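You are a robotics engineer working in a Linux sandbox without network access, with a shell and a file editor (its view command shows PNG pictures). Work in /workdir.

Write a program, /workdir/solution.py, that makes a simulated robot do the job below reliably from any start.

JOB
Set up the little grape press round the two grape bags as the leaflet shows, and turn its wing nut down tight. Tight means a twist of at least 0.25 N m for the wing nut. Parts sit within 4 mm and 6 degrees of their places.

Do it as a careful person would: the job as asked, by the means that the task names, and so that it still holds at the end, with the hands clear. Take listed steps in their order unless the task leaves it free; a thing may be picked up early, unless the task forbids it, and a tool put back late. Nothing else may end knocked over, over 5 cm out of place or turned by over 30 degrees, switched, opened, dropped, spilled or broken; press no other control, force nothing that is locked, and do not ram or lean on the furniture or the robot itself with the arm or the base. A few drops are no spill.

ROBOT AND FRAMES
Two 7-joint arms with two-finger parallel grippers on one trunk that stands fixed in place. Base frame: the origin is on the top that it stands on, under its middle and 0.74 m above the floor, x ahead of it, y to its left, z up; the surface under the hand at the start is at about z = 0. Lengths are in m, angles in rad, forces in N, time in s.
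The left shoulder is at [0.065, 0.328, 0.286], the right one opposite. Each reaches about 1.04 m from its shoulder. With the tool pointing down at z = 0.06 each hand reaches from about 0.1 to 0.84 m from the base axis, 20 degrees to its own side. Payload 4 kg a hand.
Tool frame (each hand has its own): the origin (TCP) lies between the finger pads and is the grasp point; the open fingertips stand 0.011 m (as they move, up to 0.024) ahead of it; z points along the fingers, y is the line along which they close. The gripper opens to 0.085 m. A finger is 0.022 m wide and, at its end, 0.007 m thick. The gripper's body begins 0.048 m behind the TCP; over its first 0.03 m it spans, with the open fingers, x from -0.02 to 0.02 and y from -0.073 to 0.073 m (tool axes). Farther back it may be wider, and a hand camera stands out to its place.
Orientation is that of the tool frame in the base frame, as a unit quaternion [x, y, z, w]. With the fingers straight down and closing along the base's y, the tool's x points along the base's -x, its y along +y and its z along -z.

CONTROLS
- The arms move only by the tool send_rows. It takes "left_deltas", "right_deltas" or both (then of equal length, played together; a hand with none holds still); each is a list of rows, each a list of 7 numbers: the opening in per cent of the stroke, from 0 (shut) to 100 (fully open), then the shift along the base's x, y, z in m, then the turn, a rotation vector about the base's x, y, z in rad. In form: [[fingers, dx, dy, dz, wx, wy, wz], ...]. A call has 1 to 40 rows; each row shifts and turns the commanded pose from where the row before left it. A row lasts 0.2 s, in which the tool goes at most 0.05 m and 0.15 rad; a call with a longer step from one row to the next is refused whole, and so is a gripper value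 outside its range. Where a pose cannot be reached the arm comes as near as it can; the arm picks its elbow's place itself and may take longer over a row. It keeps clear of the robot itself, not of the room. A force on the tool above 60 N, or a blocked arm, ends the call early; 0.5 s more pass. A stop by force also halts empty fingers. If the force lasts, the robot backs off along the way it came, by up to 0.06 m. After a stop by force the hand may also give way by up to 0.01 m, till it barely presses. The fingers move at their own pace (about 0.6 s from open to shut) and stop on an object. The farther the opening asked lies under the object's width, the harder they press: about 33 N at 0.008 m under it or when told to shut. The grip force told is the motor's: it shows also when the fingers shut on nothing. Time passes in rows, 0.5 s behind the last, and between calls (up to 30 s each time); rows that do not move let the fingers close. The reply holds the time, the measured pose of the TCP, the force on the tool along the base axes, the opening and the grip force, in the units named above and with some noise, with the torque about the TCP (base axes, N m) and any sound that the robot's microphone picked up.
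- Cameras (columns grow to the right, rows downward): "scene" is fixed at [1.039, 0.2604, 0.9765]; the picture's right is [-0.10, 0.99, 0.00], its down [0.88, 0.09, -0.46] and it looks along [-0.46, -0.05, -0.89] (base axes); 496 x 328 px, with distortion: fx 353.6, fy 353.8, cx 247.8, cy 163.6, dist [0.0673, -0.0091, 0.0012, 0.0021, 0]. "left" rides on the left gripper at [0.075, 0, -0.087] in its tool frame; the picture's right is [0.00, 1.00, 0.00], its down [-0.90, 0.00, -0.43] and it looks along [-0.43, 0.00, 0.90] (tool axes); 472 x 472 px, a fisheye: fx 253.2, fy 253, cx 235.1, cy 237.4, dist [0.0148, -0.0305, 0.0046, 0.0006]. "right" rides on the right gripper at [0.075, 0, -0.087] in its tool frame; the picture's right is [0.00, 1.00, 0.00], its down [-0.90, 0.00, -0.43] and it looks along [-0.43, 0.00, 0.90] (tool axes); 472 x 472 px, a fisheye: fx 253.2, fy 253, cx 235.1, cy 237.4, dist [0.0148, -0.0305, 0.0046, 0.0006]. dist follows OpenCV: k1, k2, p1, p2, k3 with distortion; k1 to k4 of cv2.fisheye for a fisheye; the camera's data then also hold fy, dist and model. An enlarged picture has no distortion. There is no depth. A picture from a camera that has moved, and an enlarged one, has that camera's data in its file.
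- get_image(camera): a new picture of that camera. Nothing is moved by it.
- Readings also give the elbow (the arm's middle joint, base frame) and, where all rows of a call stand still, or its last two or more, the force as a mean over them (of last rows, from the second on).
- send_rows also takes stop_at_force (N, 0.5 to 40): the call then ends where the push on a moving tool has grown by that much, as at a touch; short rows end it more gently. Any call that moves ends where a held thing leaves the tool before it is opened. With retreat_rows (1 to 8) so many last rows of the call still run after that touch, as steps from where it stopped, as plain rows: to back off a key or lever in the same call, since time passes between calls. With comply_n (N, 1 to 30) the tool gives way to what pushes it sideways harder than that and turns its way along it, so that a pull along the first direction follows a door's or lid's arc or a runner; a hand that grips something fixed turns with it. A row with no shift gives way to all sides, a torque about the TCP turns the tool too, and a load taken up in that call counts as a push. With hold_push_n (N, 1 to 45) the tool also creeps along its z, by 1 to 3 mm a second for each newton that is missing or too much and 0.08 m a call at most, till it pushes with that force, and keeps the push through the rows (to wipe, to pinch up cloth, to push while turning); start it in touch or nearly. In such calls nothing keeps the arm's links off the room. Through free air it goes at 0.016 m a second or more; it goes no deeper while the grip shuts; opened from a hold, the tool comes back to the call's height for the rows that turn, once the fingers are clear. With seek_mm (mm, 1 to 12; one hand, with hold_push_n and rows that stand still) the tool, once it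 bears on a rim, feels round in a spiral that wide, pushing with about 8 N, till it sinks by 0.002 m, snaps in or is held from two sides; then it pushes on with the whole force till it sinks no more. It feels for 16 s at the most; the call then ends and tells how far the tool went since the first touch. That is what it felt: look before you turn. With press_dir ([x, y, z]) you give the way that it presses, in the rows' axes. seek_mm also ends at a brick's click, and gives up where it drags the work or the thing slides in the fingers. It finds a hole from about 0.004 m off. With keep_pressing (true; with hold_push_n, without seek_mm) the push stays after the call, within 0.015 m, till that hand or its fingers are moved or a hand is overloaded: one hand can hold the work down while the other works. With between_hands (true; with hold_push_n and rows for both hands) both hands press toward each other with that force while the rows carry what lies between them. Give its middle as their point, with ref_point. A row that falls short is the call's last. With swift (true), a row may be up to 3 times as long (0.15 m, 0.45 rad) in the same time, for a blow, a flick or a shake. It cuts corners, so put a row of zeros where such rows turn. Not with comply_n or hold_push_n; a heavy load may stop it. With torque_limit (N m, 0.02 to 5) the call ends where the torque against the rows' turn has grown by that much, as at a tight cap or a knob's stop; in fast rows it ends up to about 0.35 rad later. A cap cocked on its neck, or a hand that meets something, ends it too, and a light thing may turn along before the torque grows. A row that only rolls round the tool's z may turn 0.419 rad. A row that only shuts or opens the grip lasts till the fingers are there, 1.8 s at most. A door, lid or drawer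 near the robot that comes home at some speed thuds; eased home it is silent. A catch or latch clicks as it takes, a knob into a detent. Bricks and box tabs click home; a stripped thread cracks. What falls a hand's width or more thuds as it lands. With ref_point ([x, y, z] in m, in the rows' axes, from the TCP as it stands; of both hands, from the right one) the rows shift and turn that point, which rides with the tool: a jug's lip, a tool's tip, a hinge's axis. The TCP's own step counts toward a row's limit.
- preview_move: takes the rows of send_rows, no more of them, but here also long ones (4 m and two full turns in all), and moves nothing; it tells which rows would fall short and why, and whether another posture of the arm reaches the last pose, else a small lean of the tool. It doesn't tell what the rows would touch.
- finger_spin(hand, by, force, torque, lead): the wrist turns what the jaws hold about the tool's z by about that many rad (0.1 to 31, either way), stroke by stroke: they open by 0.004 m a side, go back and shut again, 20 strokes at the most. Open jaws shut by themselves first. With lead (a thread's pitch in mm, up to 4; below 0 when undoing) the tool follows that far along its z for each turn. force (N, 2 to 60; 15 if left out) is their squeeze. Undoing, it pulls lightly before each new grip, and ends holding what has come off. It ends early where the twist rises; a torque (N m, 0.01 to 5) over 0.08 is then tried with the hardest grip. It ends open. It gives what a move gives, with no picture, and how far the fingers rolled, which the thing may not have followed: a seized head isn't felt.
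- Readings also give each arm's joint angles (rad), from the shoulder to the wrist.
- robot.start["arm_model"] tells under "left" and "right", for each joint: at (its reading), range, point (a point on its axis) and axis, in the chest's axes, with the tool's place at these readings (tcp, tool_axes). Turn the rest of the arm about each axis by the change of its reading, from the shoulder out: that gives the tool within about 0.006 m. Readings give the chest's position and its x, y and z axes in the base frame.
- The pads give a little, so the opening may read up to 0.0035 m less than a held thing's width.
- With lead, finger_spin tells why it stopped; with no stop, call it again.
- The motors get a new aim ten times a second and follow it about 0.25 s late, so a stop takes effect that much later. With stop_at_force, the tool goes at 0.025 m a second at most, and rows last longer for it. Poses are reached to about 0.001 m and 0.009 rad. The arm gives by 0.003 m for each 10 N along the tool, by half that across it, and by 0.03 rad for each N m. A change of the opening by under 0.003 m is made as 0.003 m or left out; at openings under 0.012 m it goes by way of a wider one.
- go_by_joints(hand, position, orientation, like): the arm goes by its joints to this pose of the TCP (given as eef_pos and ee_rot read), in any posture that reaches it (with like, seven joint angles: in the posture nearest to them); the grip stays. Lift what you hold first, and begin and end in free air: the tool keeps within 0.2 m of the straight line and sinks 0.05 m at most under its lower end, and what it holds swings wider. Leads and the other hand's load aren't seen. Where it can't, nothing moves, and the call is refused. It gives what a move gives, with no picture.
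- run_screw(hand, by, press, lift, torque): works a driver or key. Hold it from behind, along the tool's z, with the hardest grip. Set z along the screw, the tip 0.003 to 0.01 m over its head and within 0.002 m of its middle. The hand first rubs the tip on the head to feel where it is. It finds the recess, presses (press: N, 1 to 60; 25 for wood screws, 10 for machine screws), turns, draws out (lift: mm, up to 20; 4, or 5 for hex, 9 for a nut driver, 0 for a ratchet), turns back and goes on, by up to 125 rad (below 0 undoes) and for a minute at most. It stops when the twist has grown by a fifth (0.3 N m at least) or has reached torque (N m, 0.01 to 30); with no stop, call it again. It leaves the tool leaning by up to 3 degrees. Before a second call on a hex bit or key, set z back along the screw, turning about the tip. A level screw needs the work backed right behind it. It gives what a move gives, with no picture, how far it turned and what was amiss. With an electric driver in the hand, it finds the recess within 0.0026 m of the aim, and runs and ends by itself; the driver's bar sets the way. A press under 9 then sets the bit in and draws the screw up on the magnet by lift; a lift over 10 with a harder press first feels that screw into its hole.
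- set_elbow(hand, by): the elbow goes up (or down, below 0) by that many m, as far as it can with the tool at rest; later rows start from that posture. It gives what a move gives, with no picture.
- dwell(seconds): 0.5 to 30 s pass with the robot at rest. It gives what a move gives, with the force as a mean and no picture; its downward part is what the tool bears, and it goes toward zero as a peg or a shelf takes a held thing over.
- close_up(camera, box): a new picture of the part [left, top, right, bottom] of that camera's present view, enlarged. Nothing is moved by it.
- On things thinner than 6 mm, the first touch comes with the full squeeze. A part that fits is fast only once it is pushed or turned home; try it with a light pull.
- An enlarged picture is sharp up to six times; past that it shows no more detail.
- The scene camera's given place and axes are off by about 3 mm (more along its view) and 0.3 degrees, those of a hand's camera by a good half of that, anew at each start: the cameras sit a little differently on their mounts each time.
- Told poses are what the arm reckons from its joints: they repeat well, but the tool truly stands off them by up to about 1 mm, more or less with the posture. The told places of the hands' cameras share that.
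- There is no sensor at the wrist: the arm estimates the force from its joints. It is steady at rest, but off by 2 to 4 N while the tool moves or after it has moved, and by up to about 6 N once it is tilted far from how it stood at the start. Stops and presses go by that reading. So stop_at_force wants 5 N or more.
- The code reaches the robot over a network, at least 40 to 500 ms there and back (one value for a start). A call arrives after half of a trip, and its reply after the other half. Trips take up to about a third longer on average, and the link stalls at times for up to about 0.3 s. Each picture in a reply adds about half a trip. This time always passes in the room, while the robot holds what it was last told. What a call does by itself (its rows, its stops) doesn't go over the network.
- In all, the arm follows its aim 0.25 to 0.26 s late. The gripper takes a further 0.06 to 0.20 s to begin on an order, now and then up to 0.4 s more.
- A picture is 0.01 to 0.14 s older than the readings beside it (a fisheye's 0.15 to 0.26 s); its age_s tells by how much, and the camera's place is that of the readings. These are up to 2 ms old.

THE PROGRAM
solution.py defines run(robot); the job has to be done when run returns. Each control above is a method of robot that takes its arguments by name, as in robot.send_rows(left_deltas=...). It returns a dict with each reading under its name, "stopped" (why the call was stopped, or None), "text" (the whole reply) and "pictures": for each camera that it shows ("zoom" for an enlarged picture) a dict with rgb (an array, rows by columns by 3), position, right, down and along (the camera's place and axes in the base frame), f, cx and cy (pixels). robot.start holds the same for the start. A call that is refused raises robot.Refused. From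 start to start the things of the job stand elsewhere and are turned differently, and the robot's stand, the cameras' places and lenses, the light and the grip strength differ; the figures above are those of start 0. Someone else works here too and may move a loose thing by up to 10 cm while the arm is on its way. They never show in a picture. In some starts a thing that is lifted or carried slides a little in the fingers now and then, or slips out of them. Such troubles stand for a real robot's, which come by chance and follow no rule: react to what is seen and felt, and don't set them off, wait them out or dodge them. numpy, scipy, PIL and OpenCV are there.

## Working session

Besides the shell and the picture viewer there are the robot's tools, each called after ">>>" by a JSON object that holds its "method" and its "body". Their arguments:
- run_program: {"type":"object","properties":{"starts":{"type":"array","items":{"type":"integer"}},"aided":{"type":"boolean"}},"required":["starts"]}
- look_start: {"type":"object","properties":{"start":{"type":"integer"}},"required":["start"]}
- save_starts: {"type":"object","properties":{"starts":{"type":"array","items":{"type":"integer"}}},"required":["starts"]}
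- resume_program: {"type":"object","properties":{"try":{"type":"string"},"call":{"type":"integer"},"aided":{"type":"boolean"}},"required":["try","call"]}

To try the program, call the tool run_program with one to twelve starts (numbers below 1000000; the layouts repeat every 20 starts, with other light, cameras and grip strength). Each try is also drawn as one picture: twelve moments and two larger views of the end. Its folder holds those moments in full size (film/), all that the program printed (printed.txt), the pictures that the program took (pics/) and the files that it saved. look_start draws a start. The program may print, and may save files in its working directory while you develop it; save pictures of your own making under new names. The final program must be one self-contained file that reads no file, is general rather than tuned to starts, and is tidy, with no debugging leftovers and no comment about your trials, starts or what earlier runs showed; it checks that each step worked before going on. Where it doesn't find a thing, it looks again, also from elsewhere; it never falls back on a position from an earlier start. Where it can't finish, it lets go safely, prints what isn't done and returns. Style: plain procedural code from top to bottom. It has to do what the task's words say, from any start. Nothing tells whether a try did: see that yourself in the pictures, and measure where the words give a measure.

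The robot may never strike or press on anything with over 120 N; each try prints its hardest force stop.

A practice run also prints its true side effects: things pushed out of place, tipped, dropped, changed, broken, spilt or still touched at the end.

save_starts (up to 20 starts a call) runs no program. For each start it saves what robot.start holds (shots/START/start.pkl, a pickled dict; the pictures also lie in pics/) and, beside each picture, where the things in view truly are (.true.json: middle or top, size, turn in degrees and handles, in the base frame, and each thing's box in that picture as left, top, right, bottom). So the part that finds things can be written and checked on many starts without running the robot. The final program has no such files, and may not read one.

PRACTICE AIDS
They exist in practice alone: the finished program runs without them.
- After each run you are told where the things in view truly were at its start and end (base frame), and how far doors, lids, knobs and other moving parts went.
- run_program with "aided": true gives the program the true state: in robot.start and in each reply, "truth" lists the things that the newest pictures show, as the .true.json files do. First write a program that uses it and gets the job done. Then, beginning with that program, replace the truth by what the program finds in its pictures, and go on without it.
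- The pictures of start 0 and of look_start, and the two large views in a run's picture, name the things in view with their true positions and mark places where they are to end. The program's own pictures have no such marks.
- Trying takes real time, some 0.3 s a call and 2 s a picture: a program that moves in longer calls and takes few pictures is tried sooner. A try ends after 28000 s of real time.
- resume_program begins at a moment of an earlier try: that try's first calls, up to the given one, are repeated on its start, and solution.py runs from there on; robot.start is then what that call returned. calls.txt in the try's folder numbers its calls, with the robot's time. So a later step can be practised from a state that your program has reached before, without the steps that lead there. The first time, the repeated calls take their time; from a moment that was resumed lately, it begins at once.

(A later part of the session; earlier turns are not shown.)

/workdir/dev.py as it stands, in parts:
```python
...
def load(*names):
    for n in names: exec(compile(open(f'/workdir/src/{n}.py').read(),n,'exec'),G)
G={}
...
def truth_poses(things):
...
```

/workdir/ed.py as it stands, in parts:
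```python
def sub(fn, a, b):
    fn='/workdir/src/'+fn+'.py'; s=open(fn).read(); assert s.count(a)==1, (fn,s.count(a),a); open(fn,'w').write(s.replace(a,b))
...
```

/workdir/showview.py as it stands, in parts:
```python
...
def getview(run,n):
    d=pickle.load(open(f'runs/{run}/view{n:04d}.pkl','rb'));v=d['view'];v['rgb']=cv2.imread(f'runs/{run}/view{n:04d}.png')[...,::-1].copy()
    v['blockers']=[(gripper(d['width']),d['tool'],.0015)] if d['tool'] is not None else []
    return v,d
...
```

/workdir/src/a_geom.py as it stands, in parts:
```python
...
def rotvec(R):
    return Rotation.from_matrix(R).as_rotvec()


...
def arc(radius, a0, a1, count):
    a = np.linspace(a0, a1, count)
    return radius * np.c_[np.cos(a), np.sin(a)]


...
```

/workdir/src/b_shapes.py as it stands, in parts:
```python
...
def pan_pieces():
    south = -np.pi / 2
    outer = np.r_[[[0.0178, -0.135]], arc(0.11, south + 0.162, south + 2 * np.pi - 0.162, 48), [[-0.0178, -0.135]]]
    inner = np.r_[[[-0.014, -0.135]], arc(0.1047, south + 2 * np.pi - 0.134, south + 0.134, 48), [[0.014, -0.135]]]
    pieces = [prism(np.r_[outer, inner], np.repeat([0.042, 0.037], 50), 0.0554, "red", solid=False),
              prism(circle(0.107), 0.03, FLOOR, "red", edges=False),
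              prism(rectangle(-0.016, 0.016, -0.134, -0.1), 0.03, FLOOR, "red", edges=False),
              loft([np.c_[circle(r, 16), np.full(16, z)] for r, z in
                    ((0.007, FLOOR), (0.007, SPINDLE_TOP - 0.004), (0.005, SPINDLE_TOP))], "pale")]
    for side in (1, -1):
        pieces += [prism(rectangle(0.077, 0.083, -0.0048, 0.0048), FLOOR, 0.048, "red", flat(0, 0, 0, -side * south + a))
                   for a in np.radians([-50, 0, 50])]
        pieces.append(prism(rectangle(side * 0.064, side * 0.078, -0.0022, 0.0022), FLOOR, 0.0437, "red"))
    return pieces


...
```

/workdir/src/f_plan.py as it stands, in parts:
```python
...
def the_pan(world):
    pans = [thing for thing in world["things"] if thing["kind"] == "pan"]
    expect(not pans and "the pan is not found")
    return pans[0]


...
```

```bash
cd /workdir && cat src/hh_search.py src/i_work.py
```

```text
# ---------------------------------------------------------------- searching for a part that has fallen

SEARCH_RADIUS = 0.15
# how many turns about its length leave a part as it was
LIKE_ROLLS = {"block": 4, "bag": 2}


def clues(view, kind, known, blur):
    """Maps of a view: where it shows a kind's colours, and edges of eight directions that no known thing explains."""
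    rows, cols = view["rgb"].shape[:2]
    rays = np.dstack([(np.moveaxis(np.mgrid[:rows, :cols][::-1], 0, 2) - (view["cx"], view["cy"])) / view["f"], np.ones((rows, cols))])
    own = np.isin(colours_at(view, apply(view["pose"], rays)), [CODES[name] for name in LOOKS[kind]])
    image = cv2.GaussianBlur(view["rgb"].astype(np.float32), (0, 0), 1.0)
    down, right = (2 * change @ CONTRAST / (image.mean(2, keepdims=True) + 25) for change in np.gradient(image, axis=(0, 1)))
    unexplained = np.ones((rows, cols), np.uint8)
    for shape, T, _ in known:
        index = seen_edges(view, shape, T, [other for other in known if other[1] is not T])
        points, runs = apply(T, shape["points"][index]), 0.0016 * shape["runs"][index] @ T[:3, :3].T
        if len(index):
            cv2.polylines(unexplained, np.int32(np.rint(np.stack([project(view, points + s * runs) for s in (-1, 1)], 1))), False, 0, 4)
    pixels = blur * view["f"] / view["pose"][2, 3]
    disc = cv2.getStructuringElement(cv2.MORPH_ELLIPSE, (2 * int(0.6 * pixels) + 1,) * 2)
    bearings = np.arange(8) * np.pi / 8
    strength = np.array([np.linalg.norm(np.cos(a) * down - np.sin(a) * right, axis=2) for a in bearings])
    strength = np.maximum(strength - np.roll(strength, 4, 0) * 2, 0) * unexplained
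    edges = [cv2.GaussianBlur(cv2.dilate(np.float32(s ** 2 / (s ** 2 + 0.07 ** 2)), disc), (0, 0), 0.6 * pixels) for s in strength]
    return {"view": view, "colour": cv2.GaussianBlur(np.float32(own), (0, 0), 0.5 * pixels), "edges": np.array(edges)}


def pixels_in(view, poses, points):
    """The columns and rows at which an enlarged view shows the points of a model in each of the poses."""
    seen = riding(np.float32(inv(view["pose"]) @ poses), np.float32(points))
    return seen[..., :2] * (view["f"] / np.maximum(seen[..., 2:], 0.01)) + np.float32([view["cx"], view["cy"]])


def looked_up(maps, pixels, *layer):
    cols, rows = np.moveaxis(np.clip(np.rint(pixels), 0, np.array(maps.shape[:-3:-1]) - 1).astype(int), -1, 0)
    return maps[(*layer, rows, cols)]


def colour_match(shape, poses, all_clues):
    points = np.array([0.7 * corner + 0.3 * piece["middle"] for piece in shape["pieces"]
                       if piece["solid"] and piece["colour"] != "pale" for corner in piece["corners"]])
    points = points[np.linspace(0, len(points) - 1, min(20, len(points))).astype(int)]
    return np.mean([looked_up(c["colour"], pixels_in(c["view"], poses, points)).mean(1) for c in all_clues], 0)


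def edge_match(shape, poses, all_clues):
    """For each pose, how well the model's outline and creases lie on unexplained edges."""
    some = np.linspace(0, len(shape["points"]) - 1, 240).astype(int)
    points, faces, total = shape["points"][some], shape["faces"][some], 0
    for c in all_clues:
        eyes = np.einsum("pji,pj->pi", poses[:, :3, :3], c["view"]["pose"][:3, 3] - poses[:, :3, 3])
        front, back = (eyes @ faces[:, k].T > (faces[:, k] * points).sum(1) for k in (0, 1))
        shown = (front != back) | (shape["crease"][some] & front)
        pixels = pixels_in(c["view"], poses, points)
        run = pixels_in(c["view"], poses, points + 0.002 * shape["runs"][some]) - pixels
        weight = shown * np.hypot(run[..., 0], run[..., 1])
        layer = np.rint(np.arctan2(run[..., 1], run[..., 0]) * 8 / np.pi).astype(int) % 8
        total += (looked_up(c["edges"], pixels, layer) * weight).sum(1) / (weight.sum(1) + 1e-6)
    return total / len(all_clues)


def landings(shape, R, spots, ground):
    """The poses in which a model, turned so, comes down on the relief with its middle over each spot."""
    points = (np.r_[shape["corners"][::len(shape["corners"]) // 80 + 1],
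                    shape["points"][::len(shape["points"]) // 120 + 1]] - shape["middle"]) @ R.T
    heights = (heights_under(ground, spots[:, None] + points[:, :2], 0) - points[:, 2]).max(1)
    poses = np.tile(pose(R=R), (len(spots), 1, 1))
    poses[:, :3, 3] = np.c_[spots, heights] - R @ shape["middle"]
    return poses


def leaders(shape, poses, scores, count):
    """The best poses that are not alike."""
    marks = riding(poses, shape["middle"] + shape["radius"] * np.r_[np.eye(3), -np.eye(3)]).reshape(len(poses), -1)
    order, chosen = np.argsort(-scores)[:4000], []
    while len(order) and len(chosen) < count:
        chosen.append(order[0])
        order = order[np.abs(marks[order] - marks[order[0]]).max(1) > 0.25 * shape["radius"]]
    return poses[chosen]


def attitudes(kind, all_of_them):
    """Turns in which a part may lie: those in which it rests on level ground, or all."""
    tips = [np.zeros(3), *TOPPLED.get(kind, ())]
    if all_of_them:
        tips = [tilt * np.array([np.cos(a), np.sin(a), 0]) for tilt in np.arange(0.28, np.pi / min(2, LIKE_ROLLS.get(kind, 1)), 0.28)
                for a in np.arange(0, 2 * np.pi / LIKE_TURNS[kind], 0.28 / np.sin(tilt))]
    return [turn(yaw * UP) @ turn(tip) for tip in tips for yaw in np.linspace(0, 2 * np.pi, 24 if all_of_them else 48, endpoint=False)]


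def righted(kind, T):
    """Of the poses in which a part looks the same, the most upright."""
    middle, count = SHAPES[kind]["middle"], LIKE_ROLLS.get(kind, 1)
    return max((T @ twisted(np.eye(4), np.array([0, 0, 0, 2 * np.pi * k / count, 0, 0]), middle) for k in range(count)),
               key=lambda option: option[2, 2])


def search_views(views, kind, centre, others):
    """The pose of a part that lies anyhow on the table or on other things near the centre, and how sure it is."""
    shape, known, random = SHAPES[kind], solids(others, 0.0005), np.random.default_rng(0)
    ground, size = relief(others, centre, 0.3, 0.0015), shape["radius"]
    coarse, fine = ([clues(view, kind, known, blur) for view in views] for blur in (0.002 + 0.04 * size, 0.0017))
    step = 0.003 + 0.05 * size
    spots = np.mgrid[-SEARCH_RADIUS:SEARCH_RADIUS:step, -SEARCH_RADIUS:SEARCH_RADIUS:step].reshape(2, -1).T
    spots, best = centre[:2] + spots[np.hypot(*spots.T) < SEARCH_RADIUS], (0.0, np.eye(4))

    def rated(poses, all_clues):
        return edge_match(shape, poses, all_clues) + 0.6 * colour_match(shape, poses, all_clues)

    for all_of_them in (False,) if kind == "pan" else (False, True):
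        poses = []
        for R in attitudes(kind, all_of_them):
            options = landings(shape, R, spots, ground)
            colour = colour_match(shape, options, coarse)
            options = options[colour >= max(0.8 * colour.max(), np.sort(colour)[-300])]
            poses += list(options[np.argsort(-rated(options, coarse))[:2]])
        poses = leaders(shape, np.array(poses), rated(np.array(poses), coarse), 40)
        for spread, all_clues, count in ((1, coarse, 40), (0.7, coarse, 30), (0.5, fine, 20), (0.35, fine, 12), (0.25, fine, 8)):
            for k, T in enumerate(poses):
                twists = spread * random.normal(size=(150, 6)) * np.repeat([0.6 * step, 0.11], 3) * np.linspace(0, 1, 150)[:, None] ** 0.3
                options = np.array([twisted(T, twist, apply(T, shape["middle"])) for twist in twists])
                poses[k] = options[rated(options, all_clues).argmax()]
            poses = leaders(shape, poses, rated(poses, all_clues), count)
        for T in poses:
            T, share, count = fit(views, shape, T, freedom((0.003, 0.003, 0.004), (5, 5, 5)), known)
            sure = min(1, count / 100) * (0.6 * share + 0.25 * rated(T[None], fine)[0])
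            if "GUESS" in globals(): note("guess", round(share, 2), count, round(sure, 2), edge_match(shape, T[None], fine), colour_match(shape, T[None], fine), apply(T, shape["middle"]), round(np.degrees(np.arccos(righted(kind, T)[2, 2]))))
            best = max(best, (sure, righted(kind, T)), key=lambda result: result[0])
        if best[0] > 0.8:
            break
    return best[1], best[0]


def views_round(world, point):
    """Up to three enlarged views of what lies round a point, from different sides."""
    views = []
    hands = sorted(HANDS, key=lambda hand: abs(np.linalg.norm((point - SHOULDERS[hand])[:2]) - 0.4))
    for hand, roll in itertools.product(hands, (0, 1.9, -1.9)):
        if len(views) < 3 and succeeds(world, 1, hover_over, hand, point, roll):
            views.append(look(world, hand, point + np.c_[circle(0.16), np.full(24, 0.05)]))
    return views


def search_for(world, thing):
    """Looks closely for a thing that is not where it should be. Returns the views if it is found."""
    kind, middle = thing["kind"], middle_of(thing)
    others = [t for t in world["things"] if t is not thing and not t.get("lost") and not (kind == "pan" and "step" in t)]
    for _ in range(2):
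        point = middle * (1, 1, 0)
        views = views_round(world, point)
        T, sure = search_views(views, kind, point, others) if views else (thing["pose"], 0)
        middle = apply(T, SHAPES[kind]["middle"])
        note("SEARCH", kind, round(sure, 2), middle, round(np.degrees(np.arccos(min(1, T[2, 2])))), [(t["centre"], t["yaw"], t.get("tilt")) for t in DEV.get("truth", []) if kind in t["name"]])
        if not 0.5 < sure < 0.8 or np.linalg.norm((middle - point)[:2]) < 0.08:
            break
    if sure < 0.58:
        return None
    level = flat(*middle[:2], 0, yaw_of(T)) @ shifted(UPRIGHT[kind][0], -SHAPES[kind]["middle"] * (1, 1, 0))
    landed = landings(SHAPES[kind], T[:3, :3], middle[None, :2], relief(others, point, 0.3, 0.0015))[0]
    T = landed if gap(T, landed)[0] < 0.006 else T
    astray = kind != "pan" and (gap(T, level)[0] > 0.003 or gap(T, level)[1] > 0.1)
    if kind == "pan":
        move_press(world, level)
    thing.update(pose=T if astray else level, astray=astray, lost=False)
    return views


# ---------------------------------------------------------------- picking and placing

# how high a part hovers over its place before it is lowered
HOVER = {"bag": 0.03, "half": 0.03, "staple": 0.04, "board": 0.062, "block": 0.034, "plate": 0.062, "nut": 0.024}
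# from how high a part may be let go where the basket leaves the fingers no room
DROPS = {"board": (0, 0.005, 0.01, 0.015)}
PITCH, TIGHT_TWIST = 0.002, 0.5


def has_moved(world, hand, thing):
    before = thing["pose"]
    if not locate(world, hand, thing):
        look_for(world, hand, thing)
        return True
    shift, angle = gap(before, thing["pose"])
    return shift > 0.005 or angle > 0.09


def close_on(world, plan):
    """Goes down to the thing of a plan and shuts the fingers. Returns whether they hold it."""
    hand, thing = plan["hand"], plan["thing"]
    world["opening"][hand], world["goals"] = plan["opening"], [(hand, thing["pose"] @ plan["take"])]
    travel(world, hand, above(hand, thing["pose"] @ plan["take"], 0.09))
    if has_moved(world, hand, thing):
        return False
    expect(glide(world, hand, above(hand, thing["pose"] @ plan["take"], 0.035)))
    if has_moved(world, hand, thing):
        return False
    grasp = thing["pose"] @ plan["take"]
    expect(glide(world, hand, above(hand, grasp, 0.03)))
    feel(world, hand, [grasp], 9)
    if gap(tool(world, hand), grasp)[0] < 0.003:
        set_jaws(world, hand, 0)
        note("grip", jaw_width(world, hand), world["reading"][hand + "_grasp_force"], gap(tool(world, hand), grasp))
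        if -0.005 < jaw_width(world, hand) - plan["width"] < 0.004 + 0.02 * gap(plan["take"], plan["grip"])[1]:
            return True
        set_jaws(world, hand, plan["opening"])
    note("missed", gap(tool(world, hand), grasp))
    expect(glide(world, hand, above(hand, grasp, 0.09)))
    if not has_moved(world, hand, thing):
        world["failures"][hand].append(grasp)
    return False


def pick(world, make_plan):
    """Takes up the thing of a plan, which is made anew whenever the thing has moved. Returns the plan."""
    for _ in range(5):
        plan = make_plan()
        hand, thing = plan["hand"], plan["thing"]
        note("plan", thing["kind"], hand, round(plan["cost"], 1), thing["pose"][:3, 3], plan["opening"], stances_of(hand, thing["pose"] @ plan["take"])[0], "stop" in plan)
        if close_on(world, plan):
            break
    else:
        lose(thing, "cannot be taken up")
    world["load"] = thing
    held = inv(plan["grip"]) @ plan["take"] @ inv(tool(world, hand)) @ thing["pose"]
    thing.update(held=held, width=plan["width"], in_the_way=False, source=None if thing.get("astray") else thing["pose"])
    expect(glide(world, hand, above(hand, tool(world, hand), 0.04 if thing["kind"] == "staple" else 0.025), stride=0.008))
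    thing["pose"] = tool(world, hand) @ thing["held"]
    expect(not sight_load(world, hand, [look(world, hand, outline_of(thing))]) and "the load is not seen in the fingers")
    return plan


def release(world, hand, back=0.0):
    """Opens the fingers a little, and draws them back along their length by so much and then straight up."""
    load = world["load"]
    load["pose"] = tool(world, hand) @ load["held"]
    set_jaws(world, hand, max(jaw_width(world, hand), load["width"]) + RELEASE)
    world["load"] = None
    clear = tool(world, hand) @ pose(-back * UP)
    feel(world, hand, [clear, above(hand, clear, 0.02)], 10)
    expect(glide(world, hand, above(hand, tool(world, hand), 0.06)))


def eyes_near(world, T):
    """The two eyes of the basket that are nearest to a pose."""
    eyes = np.concatenate([apply(t["pose"], EYE * [(1, 1, 1), (-1, 1, 1)]) for t in the_press(world) if t["kind"] == "half"])
    return eyes[np.argsort(np.linalg.norm(eyes - T[:3, 3], axis=1))[:2]]


def target_of(world, kind, place):
    """The pose of a place; for a staple, as the basket's eyes stand."""
    target = the_pan(world)["pose"] @ place
    if kind == "staple":
        eyes = eyes_near(world, target)
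        across = np.arctan2(*(eyes[1] - eyes[0])[1::-1]) + np.pi / 2
        return flat(*eyes.mean(0)[:2], target[2, 3], yaw_of(target) + wrap(across - yaw_of(target), np.pi))
    return target


def aim(world, hand, place):
    """Sights the load and the press together. Returns the load's target."""
    load = world["load"]
    load["pose"] = tool(world, hand) @ load["held"]
    near = apply(target_of(world, load["kind"], place), SHAPES[load["kind"]]["corners"])
    views = [look(world, hand), look(world, hand, np.r_[outline_of(load), near])]
    expect(not sight_load(world, hand, views[1:]) and "the load is not seen in the fingers")
    sight_press(world, views)
    if load["kind"] == "staple":
        for half in (t for t in the_press(world) if t["kind"] == "half"):
            before = half["pose"]
            half["pose"], share, count = refit(world, views[1:], half, freedom((0.001, 0.001, 0.0005), (0, 0, 0.7)), search=False)
            note("half", share, count, (half["pose"] - before)[:3, 3] * 1000)
        note("eyes", apply(inv(the_pan(world)["pose"]), eyes_near(world, load["pose"])) * 1000)
    return target_of(world, load["kind"], place)


def lower(world, hand, place, drop):
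    """Brings the load over its place in the press and lowers it there."""
    load, kind = world["load"], world["load"]["kind"]
    target, rise = target_of(world, kind, place), HOVER[kind] * UP
    aside = 0.02 * unit((apply(target, SHAPES[kind]["middle"]) - the_pan(world)["pose"][:3, 3]) * (1, 1, 0))
    if kind in ("plate", "nut"):
        aside = -0.06 * unit((target @ inv(load["held"]))[:3, 0] * (1, 1, 0))
    aside *= kind != "staple"
    world["goals"].append((hand, target @ inv(load["held"])))
    travel(world, hand, shifted(target, rise + aside) @ inv(load["held"]))
    for _ in range(3):
        goal = aim(world, hand, place) @ inv(load["held"])
        expect(glide(world, hand, shifted(goal, rise), stride=0.008))
        stop = feel(world, hand, [shifted(goal, rise - 0.007 * UP)], 8) or feel(world, hand, [shifted(goal, rise - 0.011 * UP), shifted(goal, drop * UP)], 8)
        short = tool(world, hand)[2, 3] - goal[2, 3]
        note("lower", (tool(world, hand)[:3, 3] - goal[:3, 3]) * 1000, stop and stop[:60], world["reading"][hand + "_ft_force"])
        if short < drop + 0.003:
            return
        expect(not holds(world, hand) and "the %s has left the fingers" % kind)
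        expect(glide(world, hand, shifted(tool(world, hand), rise - short * UP), shifted(goal, rise + aside), stride=0.008))
    raise RuntimeError("the %s does not go down into its place" % kind)


def set_down(world, hand, target):
    """Stands the load on the table."""
    load = world["load"]
    world["goals"].append((hand, target @ inv(load["held"])))
    travel(world, hand, above(hand, target @ inv(load["held"]), 0.04))
    load["pose"] = tool(world, hand) @ load["held"]
    seen = sight_load(world, hand, [look(world, hand, outline_of(load))])
    goal = target @ inv(load["held"])
    feel(world, hand, [above(hand, goal, 0.02), goal], 8)
    release(world, hand, 0.035 * (load["kind"] == "half"))
    load.update(pose=target, astray=target[2, 2] < 0.99)
    if not seen:
        lose(load, "was set down unseen")


def check_place(world, hand, thing, place):
    """Looks at a part that was let go, and finds how it truly lies."""
    views = [look(world, hand)]
    thing["pose"] = the_pan(world)["pose"] @ place
    sight_press(world, views)
    target = thing["pose"] = the_pan(world)["pose"] @ place
    thing["pose"], share, count = refit(world, views, thing, freedom((0.005, 0.005, 0.002), (1.5, 1.5, 6)))
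    note("check", thing["kind"], round(share, 2), count, (middle_of(thing) - middle_of(dict(thing, pose=target))) * 1000, np.degrees(rotvec((inv(target) @ thing["pose"])[:3, :3])))
    if share < 0.45:
        lose(thing, "is not seen in its place")
    if "REVIEW" in globals(): REVIEW(world, views)


def roll_of(hand, T):
    return stances_of(hand, T)[0, 5]


def regrip_nut(world, hand, nut):
    """Turns the open hand back above the nut's wings, and takes the nut by its hub."""
    nut["pose"] = flat(*nut["pose"][:3, 3], yaw_of(nut["pose"]))
    views = [look(world, hand, outline_of(nut))]
    starts = [nut["pose"] @ flat(0, 0, 0, yaw) for yaw in np.arange(0, np.pi, np.pi / 5)]
    nut["pose"], share, _ = refit(world, views, nut, freedom((0.002, 0.002, 0.003), (0, 0, 22)), starts)
    note("nut", round(share, 2), nut["pose"][:3, 3] * 1000, np.degrees(yaw_of(nut["pose"])), [(t["centre"], t["yaw"]) for t in DEV.get("truth", []) if t["name"] == "wing nut"])
    if share < 0.45:
        lose(nut, "is not seen on the spindle")
    grasps = [nut["pose"] @ flat(0, 0, 0.006 + linkage(nut["width"])[1], yaw) @ pose(R=DOWN) for yaw in (0, np.pi)]
    grasp = min(grasps, key=lambda T: abs(roll_of(hand, T) - 0.9))
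    world["opening"][hand] = nut["width"] + 0.016
    travel(world, hand, shifted(grasp, 0.045 * UP))
    feel(world, hand, [shifted(grasp, 0.035 * UP), grasp], 9)
    set_jaws(world, hand, 0)
    world["load"], nut["held"] = nut, inv(tool(world, hand)) @ nut["pose"]
    expect(not holds(world, hand) and "the fingers missed the wing nut")


def is_tight(world, hand):
    """Measures the twist that the wing nut puts up against a small further turn."""
    before = world["robot"].dwell(seconds=1.5)[hand + "_wrist_torque"][2]
    play(world, hand, np.tile([0, 0, 0, 0, 0, -0.008], (5, 1)))
    world["reading"] = world["robot"].dwell(seconds=1.5)
    note("twist", before, world["reading"][hand + "_wrist_torque"][2])
    return world["reading"][hand + "_wrist_torque"][2] - before > TIGHT_TWIST


def screw_down(world, hand, nut):
    """Turns the wing nut down in half turns, and slowly at the last, till it is tight."""
    slowly = False
    for _ in range(70):
        if roll_of(hand, tool(world, hand)) < -1.35 or not holds(world, hand):
            release(world, hand)
            regrip_nut(world, hand, nut)
        T = tool(world, hand)
        stride, options = (0.025, {"torque_limit": 0.5}) if slowly else (0.12, {"torque_limit": 0.35, "hold_push_n": 6})
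        rows = np.tile([0, 0, -stride * slowly * PITCH / (2 * np.pi), 0, 0, -stride], (min(40, int((roll_of(hand, T) + 1.6) / stride) + 1), 1))
        stop = play(world, hand, rows, ref_point=(T[:3, :3] @ nut["held"][:3, 3] * (1, 1, 0)).tolist(), **options)
        nut["pose"] = tool(world, hand) @ nut["held"]
        note("turn", slowly, round(roll_of(hand, tool(world, hand)) - roll_of(hand, T), 3), nut["pose"][:3, 3] * 1000, world["reading"][hand + "_ft_force"], world["reading"][hand + "_wrist_torque"], stop and stop[:70])
        if stop and "torque" in stop and nut["pose"][2, 3] < NUT_SEAT + 0.0035:
            slowly = True
            if is_tight(world, hand):
                return
    raise RuntimeError("the wing nut does not get tight")
```

```bash
cd /workdir && cat src/j_job.py build.py src/x_dev.py src/x_chaos.py src/x_c1.py; cat t_panfit.py
```

```text
# ---------------------------------------------------------------- the job

MOST_MOVES, MOST_MISHAPS = 90, 8


def free_places(world, step):
    taken = [thing["seat"] for thing in world["things"] if thing.get("step") == step]
    return [(seat, place) for seat, place in enumerate(STEPS[step][1]) if seat not in taken]


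def open_steps(world):
    return [step for step in range(len(STEPS)) if free_places(world, step)]


def near_press(world, thing, margin):
    return np.linalg.norm((middle_of(thing) - the_pan(world)["pose"][:3, 3])[:2]) < 0.11 + margin


def strays(world):
    """The parts that lie in the pan but are not in place, the uppermost first."""
    return sorted((t for t in world["things"] if t.get("astray") and near_press(world, t, 0)), key=lambda t: -middle_of(t)[2])


def sits(world, thing, place, slack):
    """Whether a part sits within the slack (m) of a place, and is turned off it by as little."""
    kind, target = thing["kind"], the_pan(world)["pose"] @ place
    off = middle_of(thing) - apply(target, SHAPES[kind]["middle"])
    tilt = np.arccos(min(1, thing["pose"][2, 2]))
    turned = 0 if kind == "plate" else min(gap(T, thing["pose"])[1] for T in alike(kind, target))
    return max(np.hypot(*off[:2]), abs(off[2])) < slack and max(tilt, turned) < 28 * slack


def tighten(world, hand, step, nut):
    """Runs the wing nut, which is on the spindle, down and tight."""
    if not world["load"]:
        hover_over(world, hand, nut["pose"][:3, 3], 0)
        regrip_nut(world, hand, nut)
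    screw_down(world, hand, nut)
    note("tight")
    release(world, hand)
    nut.update(step=step, seat=0, astray=False)


def advance(world, step):
    """Makes one move of a step: books a part that sits well, clears the press, or brings a part in or nearer."""
    kind = STEPS[step][0]
    options = [(T, drop) for _, place in free_places(world, step) for T in alike(kind, place) for drop in DROPS.get(kind, (0,))]

    def make_plan():
        loose = strays(world) or [t for t in world["things"] if t["kind"] == kind and "step" not in t]
        expect(not loose and "no %s is found" % kind)
        if len(strays(world)) > 1 or loose[0]["kind"] != kind:
            plan = plan_removal(world, loose)
        else:
            plan = plan_part(world, loose, [(shifted(the_pan(world)["pose"] @ T, drop * UP), 200 * drop) for T, drop in options])
        loose[0]["boxed_in"] = 0 if plan and plan["thing"] is loose[0] else loose[0].get("boxed_in", 0) + (not plan)
        return plan or lose(loose[0], "cannot be gripped where it lies")

    for thing in (t for t in strays(world) if t["kind"] == kind):
        if thing.get("threaded"):
            return tighten(world, thing["threaded"], step, thing)
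        for seat, place in free_places(world, step):
            if kind != "nut" and not thing.get("in_the_way") and sits(world, thing, place, 0.0032 + 0.0004 * world["redone"][step]):
                return thing.update(step=step, seat=seat, astray=False)
    world["redone"][step] += bool(strays(world))
    plan = pick(world, make_plan)
    hand, thing = plan["hand"], plan["thing"]
    if "stop" in plan:
        return set_down(world, hand, plan["stop"])
    place, drop = options[plan["choice"]]
    lower(world, hand, place, drop)
    thing["astray"] = True
    if kind == "nut":
        thing["threaded"] = hand
        return tighten(world, hand, step, thing)
    release(world, hand)
    check_place(world, hand, thing, place)


def put_away(world):
    """Frees the hand: what it still holds goes back to where it came from, or else to a free spot on the table."""
    hand, load = world["busy"], world["load"]
    world["reading"] = world["robot"].dwell(seconds=0.8)
    for who, goal in world["goals"] if not load or holds(world, hand) else ():
        world["failures"][who].append(goal)
    world["goals"] = []
    if load and load.get("threaded"):
        release(world, hand)
    elif load and holds(world, hand):
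        source, load["source"] = load["source"], None
        targets = [source] if source is not None else [T for spot in free_spots(world, load) for T in rests_at(load["kind"], spot)]
        expect(not targets and "there is no room on the table for the %s" % load["kind"])
        set_down(world, hand, targets[effort(world, hand, np.array(targets) @ inv(load["held"])).argmin()])
    elif load:
        load.update(pose=tool(world, hand) @ load["held"], lost=True)
        world["fallen"].add(load["kind"])
        world["load"] = None


def review_press(world, views):
    """Takes a part that has been knocked out of its place off the books, and with it the parts of later steps."""
    knocked = len(STEPS)
    for thing in sorted((t for t in the_press(world) if "step" in t), key=lambda t: t["step"]):
        before = refit(world, views, thing, freedom((0.001, 0.001, 0.001), (0.5, 0.5, 1)), search=False)[1]
        T, share, count = refit(world, views, thing, freedom((0.008, 0.008, 0.002), (2, 2, 10)))
        note("review", thing["kind"], round(before, 2), round(share, 2), count, 1000 * distance(thing, dict(thing, pose=T)))
        if count > 90 and (share < 0.45 or share > before + 0.05):
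            thing.update(pose=T, lost=share < 0.6)
        if thing["step"] > knocked or thing.get("lost") or not sits(world, thing, STEPS[thing["step"]][1][thing["seat"]], 0.0048):
            knocked = min(knocked, thing.pop("step"))
            thing["astray"] = True


def search_for_lost(world):
    """Searches for each thing that is lost, and forgets one that is not found near where it was."""
    for thing in iter(lambda: next((t for t in world["things"] if t.get("lost")), None), None):
        known = sum(t["kind"] == thing["kind"] and not t.get("lost") for t in world["things"])
        views = search_for(world, thing) if known < COUNTS[thing["kind"]] else None
        if not views and thing["kind"] == "pan":
            thing["lost"] = False
        elif not views:
            world["things"] = [t for t in world["things"] if t is not thing]
        elif near_press(world, thing, SHAPES[thing["kind"]]["radius"]):
            review_press(world, views)


def open_up(world):
    """Marks the parts of the latest step to be taken off again, so that the fingers get at a stray."""
    placed = [thing for thing in the_press(world) if "step" in thing]
    latest = max((thing["step"] for thing in placed), default=None)
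    for thing in placed:
        if thing["step"] == latest:
            del thing["step"]
            thing.update(astray=True, in_the_way=True)


def regroup(world):
    """After a mishap: frees the hand and finds what is lost; after several, takes stock of the table anew."""
    put_away(world)
    if abs(world["reading"][world["busy"] + "_joint angles"][2]) > 0.6:
        park(world, world["busy"])
    search_for_lost(world)
    if any(thing.get("boxed_in", 0) > 1 for thing in strays(world)):
        open_up(world)
    if world["mishaps"] % 3 == 0:
        world["things"] = [t for t in world["things"] if t["kind"] in ("pan", "leaflet") or "step" in t or t.get("astray")]
    if missing(world):
        survey(world)
        sharpen(world)
        search_for_lost(world)
    note([(t["kind"], np.round(middle_of(t)[:2], 3).tolist(), round(np.degrees(yaw_of(t["pose"])))) for t in world["things"] if "step" not in t])


def begin(world):
    """Takes stock of the table, and finds how the hands' cameras sit."""
    world["things"] = []
    unfold(world)
    survey(world)
    for hand in ("right", "left"):
        calibrate(world, hand)
    sharpen(world)
    note([(t["kind"], np.round(middle_of(t)[:2], 3).tolist(), round(np.degrees(yaw_of(t["pose"])))) for t in world["things"]])


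def let_down(world):
    """Lowers the load where it is till it bears on something, and lets it go."""
    hand = world["busy"]
    feel(world, hand, [shifted(tool(world, hand), (0.012 - tool(world, hand)[2, 3]) * UP)], 8)
    release(world, hand)


def assemble(world):
    """Works on the first of the leaflet's steps that is not done, till all are or too many moves in a row go wrong."""
    for _ in range(MOST_MOVES):
        if not open_steps(world) or world["mishaps"] > MOST_MISHAPS:
            return
        if succeeds(world, 1, advance, open_steps(world)[0]):
            world["mishaps"], world["goals"] = 0, []
        else:
            world["mishaps"] += 1
            if not succeeds(world, 3, regroup):
                return


def run(robot):
    world = {"robot": robot, "reading": robot.start, "opening": dict.fromkeys(HANDS, STROKE), "busy": None, "load": None,
             "goals": [], "failures": {hand: [] for hand in HANDS}, "mounts": dict.fromkeys(HANDS, np.eye(4)), "things": [],
             "fallen": set(), "mishaps": 0, "redone": [0] * len(STEPS), "bare": np.zeros(TABLE_SIZE, bool)}
    if succeeds(world, 3, begin):
        assemble(world)
    if not succeeds(world, 3, put_away) and world["load"]:
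        succeeds(world, 1, let_down)
    if world["busy"] and not succeeds(world, 3, park, world["busy"]):
        print("Not done: the hands are not clear.")
    undone = ["%s (%d)" % (STEPS[step][0], len(free_places(world, step))) for step in open_steps(world)]
    print("Not done: " + ", ".join(undone) + "." if undone else "The press is set up and its wing nut is tight.")
import sys,glob,os,re
args=sys.argv[1:]
main=sorted(os.path.basename(p)[:-3] for p in glob.glob('/workdir/src/[a-w]*_*.py'))
text=''.join(open(f'/workdir/src/{n}.py').read() for n in main+args)
if not args:
    text=''.join(l for l in text.splitlines(True) if not re.match(r'\s*(note\(|if "[A-Z]+" in globals\(\))',l))
open('/workdir/solution.py','w').write(text)


import pickle, time, os, json
np.set_printoptions(precision=2, suppress=True, linewidth=200)
DEV = {"calls": 0}


def _word(w):
    try:
        if isinstance(w, (np.ndarray, float, tuple)):
            return np.round(w, 3).tolist()
    except Exception:
        pass
    return str(w).replace("np.float64", "")


def note(*words):
    with open("notes.txt", "a") as f:
        print("[%d]" % DEV["calls"], *map(_word, words), file=f)


class Counting:
    def __init__(self, robot):
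        self._r = robot
    def __getattr__(self, name):
        value = getattr(self._r, name)
        if name in ("start", "Refused"):
            return DEV.get("start", value) if name == "start" else value
        def call(**kw):
            DEV["calls"] += 1
            reply = value(**kw)
            if "truth" in reply:
                DEV["truth"] = reply["truth"]
            if "sound" in reply["text"] or "heard" in reply["text"]:
                note("SOUND", [l for l in reply["text"].split("\n") if "sound" in l or "heard" in l])
            return reply
        return call


_look = look
def look(world, camera, points=None):
    view = _look(world, camera, points)
    keep = {k: v for k, v in view.items() if k not in ("blockers", "rgb")}
    cv2.imwrite("view%04d.png" % DEV["calls"], view["rgb"][..., ::-1])
    pickle.dump({"view": keep, "things": [{k: v for k, v in t.items() if k != "view"} for t in world["things"]],
                 "load": [t is world["load"] for t in world["things"]], "truth": DEV.get("truth"),
                 "tool": tool(world, camera) if camera in HANDS else None, "width": jaw_width(world, camera) if camera in HANDS else None},
                open("view%04d.pkl" % DEV["calls"], "wb"))
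    return view


_run = run
def run(robot):
    try:
        _run(Counting(robot))
    except Exception:
        import traceback
        note("CRASH", traceback.format_exc())
        print("CRASH", traceback.format_exc()[-300:])


# dev only: deliberate drops
CHAOS = {}


def chaos_drop(world, hand, spec, place):
    load = world["load"]; kind = load["kind"]
    rng = np.random.default_rng(DEV["calls"])
    where, tip, height = spec
    if where == "press":
        T = shifted(the_pan(world)["pose"] @ place, np.r_[rng.normal(size=2) * 0.02, HOVER[kind] + height])
        T = twisted(T, np.r_[0, 0, 0, tip], apply(T, SHAPES[kind]["middle"]))
        goal = T @ inv(load["held"])
    else:
        best = None
        for spot in free_spots(world, load)[:2]:
            for yaw in np.arange(0, 6.28, 0.3):
                T = flat(*spot, yaw) @ pose(R=turn(tip))
                T = shifted(T, (height - apply(T, SHAPES[kind]["corners"])[:, 2].min()) * UP)
                e = effort(world, hand, (T @ inv(load["held"]))[None], 1.4)[0]
                if best is None or e < best[0]:
                    best = (e, T)
        goal = best[1] @ inv(load["held"])
    note("CHAOS", kind, spec)
    travel(world, hand, goal)
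    set_jaws(world, hand, 0.07)
    glide(world, hand, above(hand, tool(world, hand), 0.06))
    raise RuntimeError("chaos drop")


_lower = lower
def lower(world, hand, place, drop):
    todo = CHAOS.get(world["load"]["kind"], [])
    if todo:
        spec = todo.pop(0)
        if spec:
            chaos_drop(world, hand, spec, place)
    _lower(world, hand, place, drop)


STEPS = STEPS[0:3]
MOST_MISHAPS = 3
CHAOS.update(bag=[None, ("press", (0, 0, 0), 0.03)], half=[None, ("press", (0, 0, 0), 0.01)], staple=[("table", (0, 0.5, 0), 0.03), None, ("press", (0, 0.2, 0), 0.02)])
from showview import *
load('d_find','e_reach','f_plan','g_move','h_look','hh_search');G['note']=lambda *a:None; globals().update(G)
np.set_printoptions(precision=2,suppress=True,linewidth=160)
import re
shape=SHAPES['pan'];P=shape['points'];r=np.hypot(P[:,0],P[:,1])
groups={'ot':(abs(r-.11)<.001)&(P[:,2]>.055),'it':(abs(r-.1047)<.001)&(P[:,2]>.055),'ob':(abs(r-.11)<.001)&(P[:,2]<.043),'ib':(abs(r-.1047)<.001)&(P[:,2]<.043)}
rows=[];k=0
for run in glob.glob('runs/023_start*')+glob.glob('runs/019_start*'):
    run=run[5:];L=open(f'runs/{run}/notes.txt').read().split('\n')
    for l in [l for l in L if ' check bag' in l or ' check half' in l]:
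        v,d=getview(run,int(l[1:l.index(']')]));v['pose']=v['pose']@pose((0,0,.002))
        pan=[t for t in d['things'] if t['kind']=='pan'][0];oth=solids([t for t in d['things'] if t is not pan],.002)
        T,s,c=fit([v],shape,pan['pose'],freedom((.003,.003,0),(0,0,1.5)),oth)
        p=edge_profiles(v,shape,T,.003,oth);rest,w=pull(p,np.zeros(len(p['index'])),2.0)
        rad=unit((p['points']-T[:3,3])*(1,1,0));sr=(p['slope']*rad).sum(1);sz=p['slope'][:,2]
        A=np.c_[tuple(x*groups[g][p['index']] for g in groups for x in (sr,sz))];B=twist_slope(p,T[:3,3])[:,[0,1,5]]
        W=np.sqrt(w)[:,None];A,B,y=A*W,B*W,rest*W[:,0]
        Q=np.linalg.qr(B)[0];rows.append((A-Q@(Q.T@A),y-Q@(Q.T@y)))
A=np.concatenate([a for a,_ in rows]);y=np.concatenate([b for _,b in rows])
print(len(rows),list(groups),np.linalg.solve(A.T@A+1e4*np.eye(8),A.T@y)*1000)
```

```bash
cd /workdir && cat t_cal.py ed.py t_err.py n.sh showview.py && ls runs | tail -12 && grep -h -A1 "calibrate" runs/023_start4[13]*/notes.txt
```

```text
from showview import *
load('d_find','e_reach','f_plan','g_move','h_look','hh_search');G['note']=lambda *a:print(*a); globals().update(G)
np.set_printoptions(precision=3,suppress=True,linewidth=160)
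run=sys.argv[1];vs=[getview(run,int(n)) for n in sys.argv[2:5]];views=[v[0] for v in vs];world={'things':vs[0][1]['things']}
pan=the_pan(world);spans = freedom((0.008, 0.008, 0.005), (0.3, 0.3, 6))
for yaws in ((0,), np.radians(np.arange(0, 360, 10))):
    rough,s,c = refit(world, views[1:2], pan, spans, [pan["pose"] @ flat(0, 0, 0, yaw) for yaw in yaws])
    starts = [flat(*rough[:2, 3] + by, z, yaw_of(rough)) for by in circle(0.003, 3) for z in np.linspace(-0.015, 0.015, 7)]
    fits = [refit(world, [view], pan, spans, starts) for view in views]
    print(s,c,rough[:3,3],[(f[0][:3,3],round(np.degrees(yaw_of(f[0])),1),round(f[1],2),f[2]) for f in fits])
    if 1: sheet([overlay(v,[(SHAPES['pan'],f[0])],1.3) for v,f in zip(views,fits)],3,'a.png',.8)
    break
def sub(fn, a, b):
    fn='/workdir/src/'+fn+'.py'; s=open(fn).read(); assert s.count(a)==1, (fn,s.count(a),a); open(fn,'w').write(s.replace(a,b))
def cut(fn, a, b, new=''):
    fn='/workdir/src/'+fn+'.py'; s=open(fn).read(); i=s.index(a); j=s.index(b,i) if b else len(s); open(fn,'w').write(s[:i]+new+s[j:]); return s[i:j]
"""true placing errors (pan frame) from the last truth that shows each part, aided runs only"""
from dev import *
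load('a_geom','b_shapes','c_fit','d_find','e_reach','f_plan'); globals().update(G)
np.set_printoptions(precision=1,suppress=True,linewidth=200)
def errors(run):
    last={};pan=None
    for f in sorted(glob.glob(f'runs/{run}/view*.pkl')):
        d=pickle.load(open(f,'rb'))
        for k,T,t in truth_poses(d['truth'] or []):
            if k=='pan': pan=T
        if pan is None: continue
        for k,T,t in truth_poses(d['truth'] or []):
            if k in('pan','leaflet'): continue
            m=apply(inv(pan)@T,SHAPES[k]['middle'])
            for step,(kind,places) in enumerate(STEPS):
                for n,P in enumerate(places):
                    if kind=='nut': P=flat(0,0,NUT_SEAT)
                    e=m-apply(P,SHAPES[k]['middle'])
                    if kind==k and np.linalg.norm(e)<.012:
                        a=np.degrees(wrap(yaw_of(inv(pan@P)@T),np.pi)) if k not in('plate','nut') else 0
                        last[step,n]=(e*1000,a,t.get('tilt',0))
    return last
if __name__=='__main__':
    for run in sys.argv[1:]:
        L=errors(run.replace('runs/',''))
        print(run,' '.join('%s(%.1f,%.1f,%.0f|%.0f%s)'%(STEPS[s][0][:3],*e,a,'t%d'%t if t>1 else '') for (s,n),(e,a,t) in sorted(L.items())))
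#!/bin/bash
# n.sh RUN [pattern]
grep -E "${2:-CHAOS|SEARCH|TROUBLE|CRASH|plan|check|review|missed|tight}" runs/$1/notes.txt | cut -c1-${3:-170}
from dev import *
load('a_geom','b_shapes','c_fit'); globals().update(G)
def getview(run,n):
    d=pickle.load(open(f'runs/{run}/view{n:04d}.pkl','rb'));v=d['view'];v['rgb']=cv2.imread(f'runs/{run}/view{n:04d}.png')[...,::-1].copy()
    v['blockers']=[(gripper(d['width']),d['tool'],.0015)] if d['tool'] is not None else []
    return v,d
if __name__=='__main__':
    run=sys.argv[1];ims=[]
    for n in sys.argv[2:]:
        raw=n.endswith('r');v,d=getview(run,int(n.rstrip('r')))
        items=[(SHAPES[t['kind']],t['pose']) for t in d['things'] if t['kind']!='leaflet']
        im=cv2.resize(v['rgb'],None,fx=1.4,fy=1.4,interpolation=cv2.INTER_CUBIC)
        for k,(m,T) in enumerate([] if raw else items):
            i=seen_edges(v,m,T,[(a,b,0) for j,(a,b) in enumerate(items) if j!=k])
            for p in (project(v,apply(T,m['points'][i])) if len(i) else []): cv2.circle(im,tuple(int(((c+.5)*1.4-.5)*16) for c in p),13,[(0,255,0),(255,255,0),(0,255,255)][k%3],-1,cv2.LINE_AA,4)
        cv2.putText(im,n,(5,20),0,.7,(255,255,255),2);ims.append(im)
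    sheet(ims,min(3,len(ims)),'a.png')
021_start3
022_start13
022_start4
022_start9
023_start41
023_start43
023_start46
023_start49
023_start54
023_start57
023_start58
023_start59
[28] calibrate right [((0.95), 765), ((0.93), 761), ((0.95), 752)]
[28]   mount [1.17, -0.442, -4.55] [-0.227, -0.007, -0.005] pan [0.412, 0.12] 57.254 [0.113, 0.131, -0.076, 0.075, -0.201, 0.027, -0.188, 0.07, 0.12]
--
[36] calibrate left [((0.94), 786), ((0.96), 719), ((0.95), 781)]
[36]   mount [-0.383, -2.112, 0.845] [-0.254, 0.028, 0.015] pan [0.413, 0.12] 57.517 [-0.08, 0.05, 0.126, 0.112, 0.029, 0.005, -0.032, -0.079, -0.16]
--
[28] calibrate right [((0.97), 746), ((0.93), 769), ((0.95), 757)]
[28]   mount [-1.075, 0.274, -1.004] [-0.292, 0.076, 0.038] pan [0.386, 0.192] -133.567 [-0.014, 0.066, 0.112, 0.069, -0.02, 0.077, -0.055, -0.046, -0.171]
--
[36] calibrate left [((0.93), 760), ((0.94), 775), ((0.94), 741)]
[36]   mount [0.182, 1.388, -0.527] [-0.159, 0.05, 0.025] pan [0.386, 0.193] -133.83 [0.003, 0.142, 0.023, 0.125, -0.091, -0.104, -0.128, -0.051, 0.102]
```

```bash
cd /workdir && cat > t_cal2.py <<'E'
from showview import *
load('d_find','e_reach','f_plan','g_move','h_look','hh_search');G['note']=lambda *a:None; globals().update(G)
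import re
out=[]
for run in sorted(glob.glob('runs/023_start*')+glob.glob('runs/019_start*')):
    run=run[5:];ns=sorted(int(f[-8:-4]) for f in glob.glob(f'runs/{run}/view*.pkl'))
    for l in [l for l in open(f'runs/{run}/notes.txt') if ' calibrate ' in l][:2]:
        n=int(l[1:l.index(']')]);hand=l.split()[2];vs=[getview(run,k) for k in [k for k in ns if k<=n][-3:]]
        it=iter(vs);G['look']=lambda *a:next(it)[0];G['hover_over']=lambda *a:None
        world={'things':vs[0][1]['things'],'mounts':{hand:np.eye(4)}}
        try: G['calibrate'](world,hand)
        except RuntimeError as e: print(run,e);continue
        M=world['mounts'][hand];tr=[T for k,T,t in truth_poses(vs[0][1]['truth'] or []) if k=='pan']
        e=(the_pan(world)['pose'][:2,3]-tr[0][:2,3])*1000 if tr else [0,0]
        out.append(np.r_[M[:3,3]*1000,np.degrees(rotvec(M[:3,:3])),e])
out=np.array(out);np.set_printoptions(precision=2,suppress=True);print(len(out),out.mean(0),out.std(0))
E
time python t_cal2.py
python - <<'E'
from ed import *
sub('b_shapes','arc(0.1047, south','arc(0.1042, south')
sub('b_shapes','np.repeat([0.042, 0.037], 50), 0.0554, "red"','np.repeat([0.044, 0.037], 50), np.repeat([0.0536, 0.0546], 50), "red"')
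E
python t_cal2.py
```

```text
30 [ 0.33  0.   -2.23 -0.19  0.01  0.   -0.02 -0.1 ] [1.08 1.22 1.48 0.09 0.12 0.06 0.65 0.55]
30 [ 0.33  0.35 -0.28 -0.02  0.01  0.   -0.03 -0.12] [1.06 1.19 1.47 0.09 0.12 0.06 0.65 0.54]
real	1m45.296s
user	3m19.226s
sys	0m10.003s
```

```bash
cd /workdir && cp -r src bak/src_e && cat > src/x_c1.py <<'E'


MOST_MISHAPS = 4
CHAOS.update(board=[None, ("press", (0, 0, 0), 0.0)], block=[None, ("press", (0, 0, 0), 0.0), None, None, ("press", (0, 0, 0), 0.0)], plate=[("press", (0, 0, 0), 0.01)], nut=[("press", (0, 0, 0), 0.01)])
E
python build.py x_dev x_chaos x_c1 && python -c "import ast;ast.parse(open('solution.py').read())"
```

```text
(no output)
```

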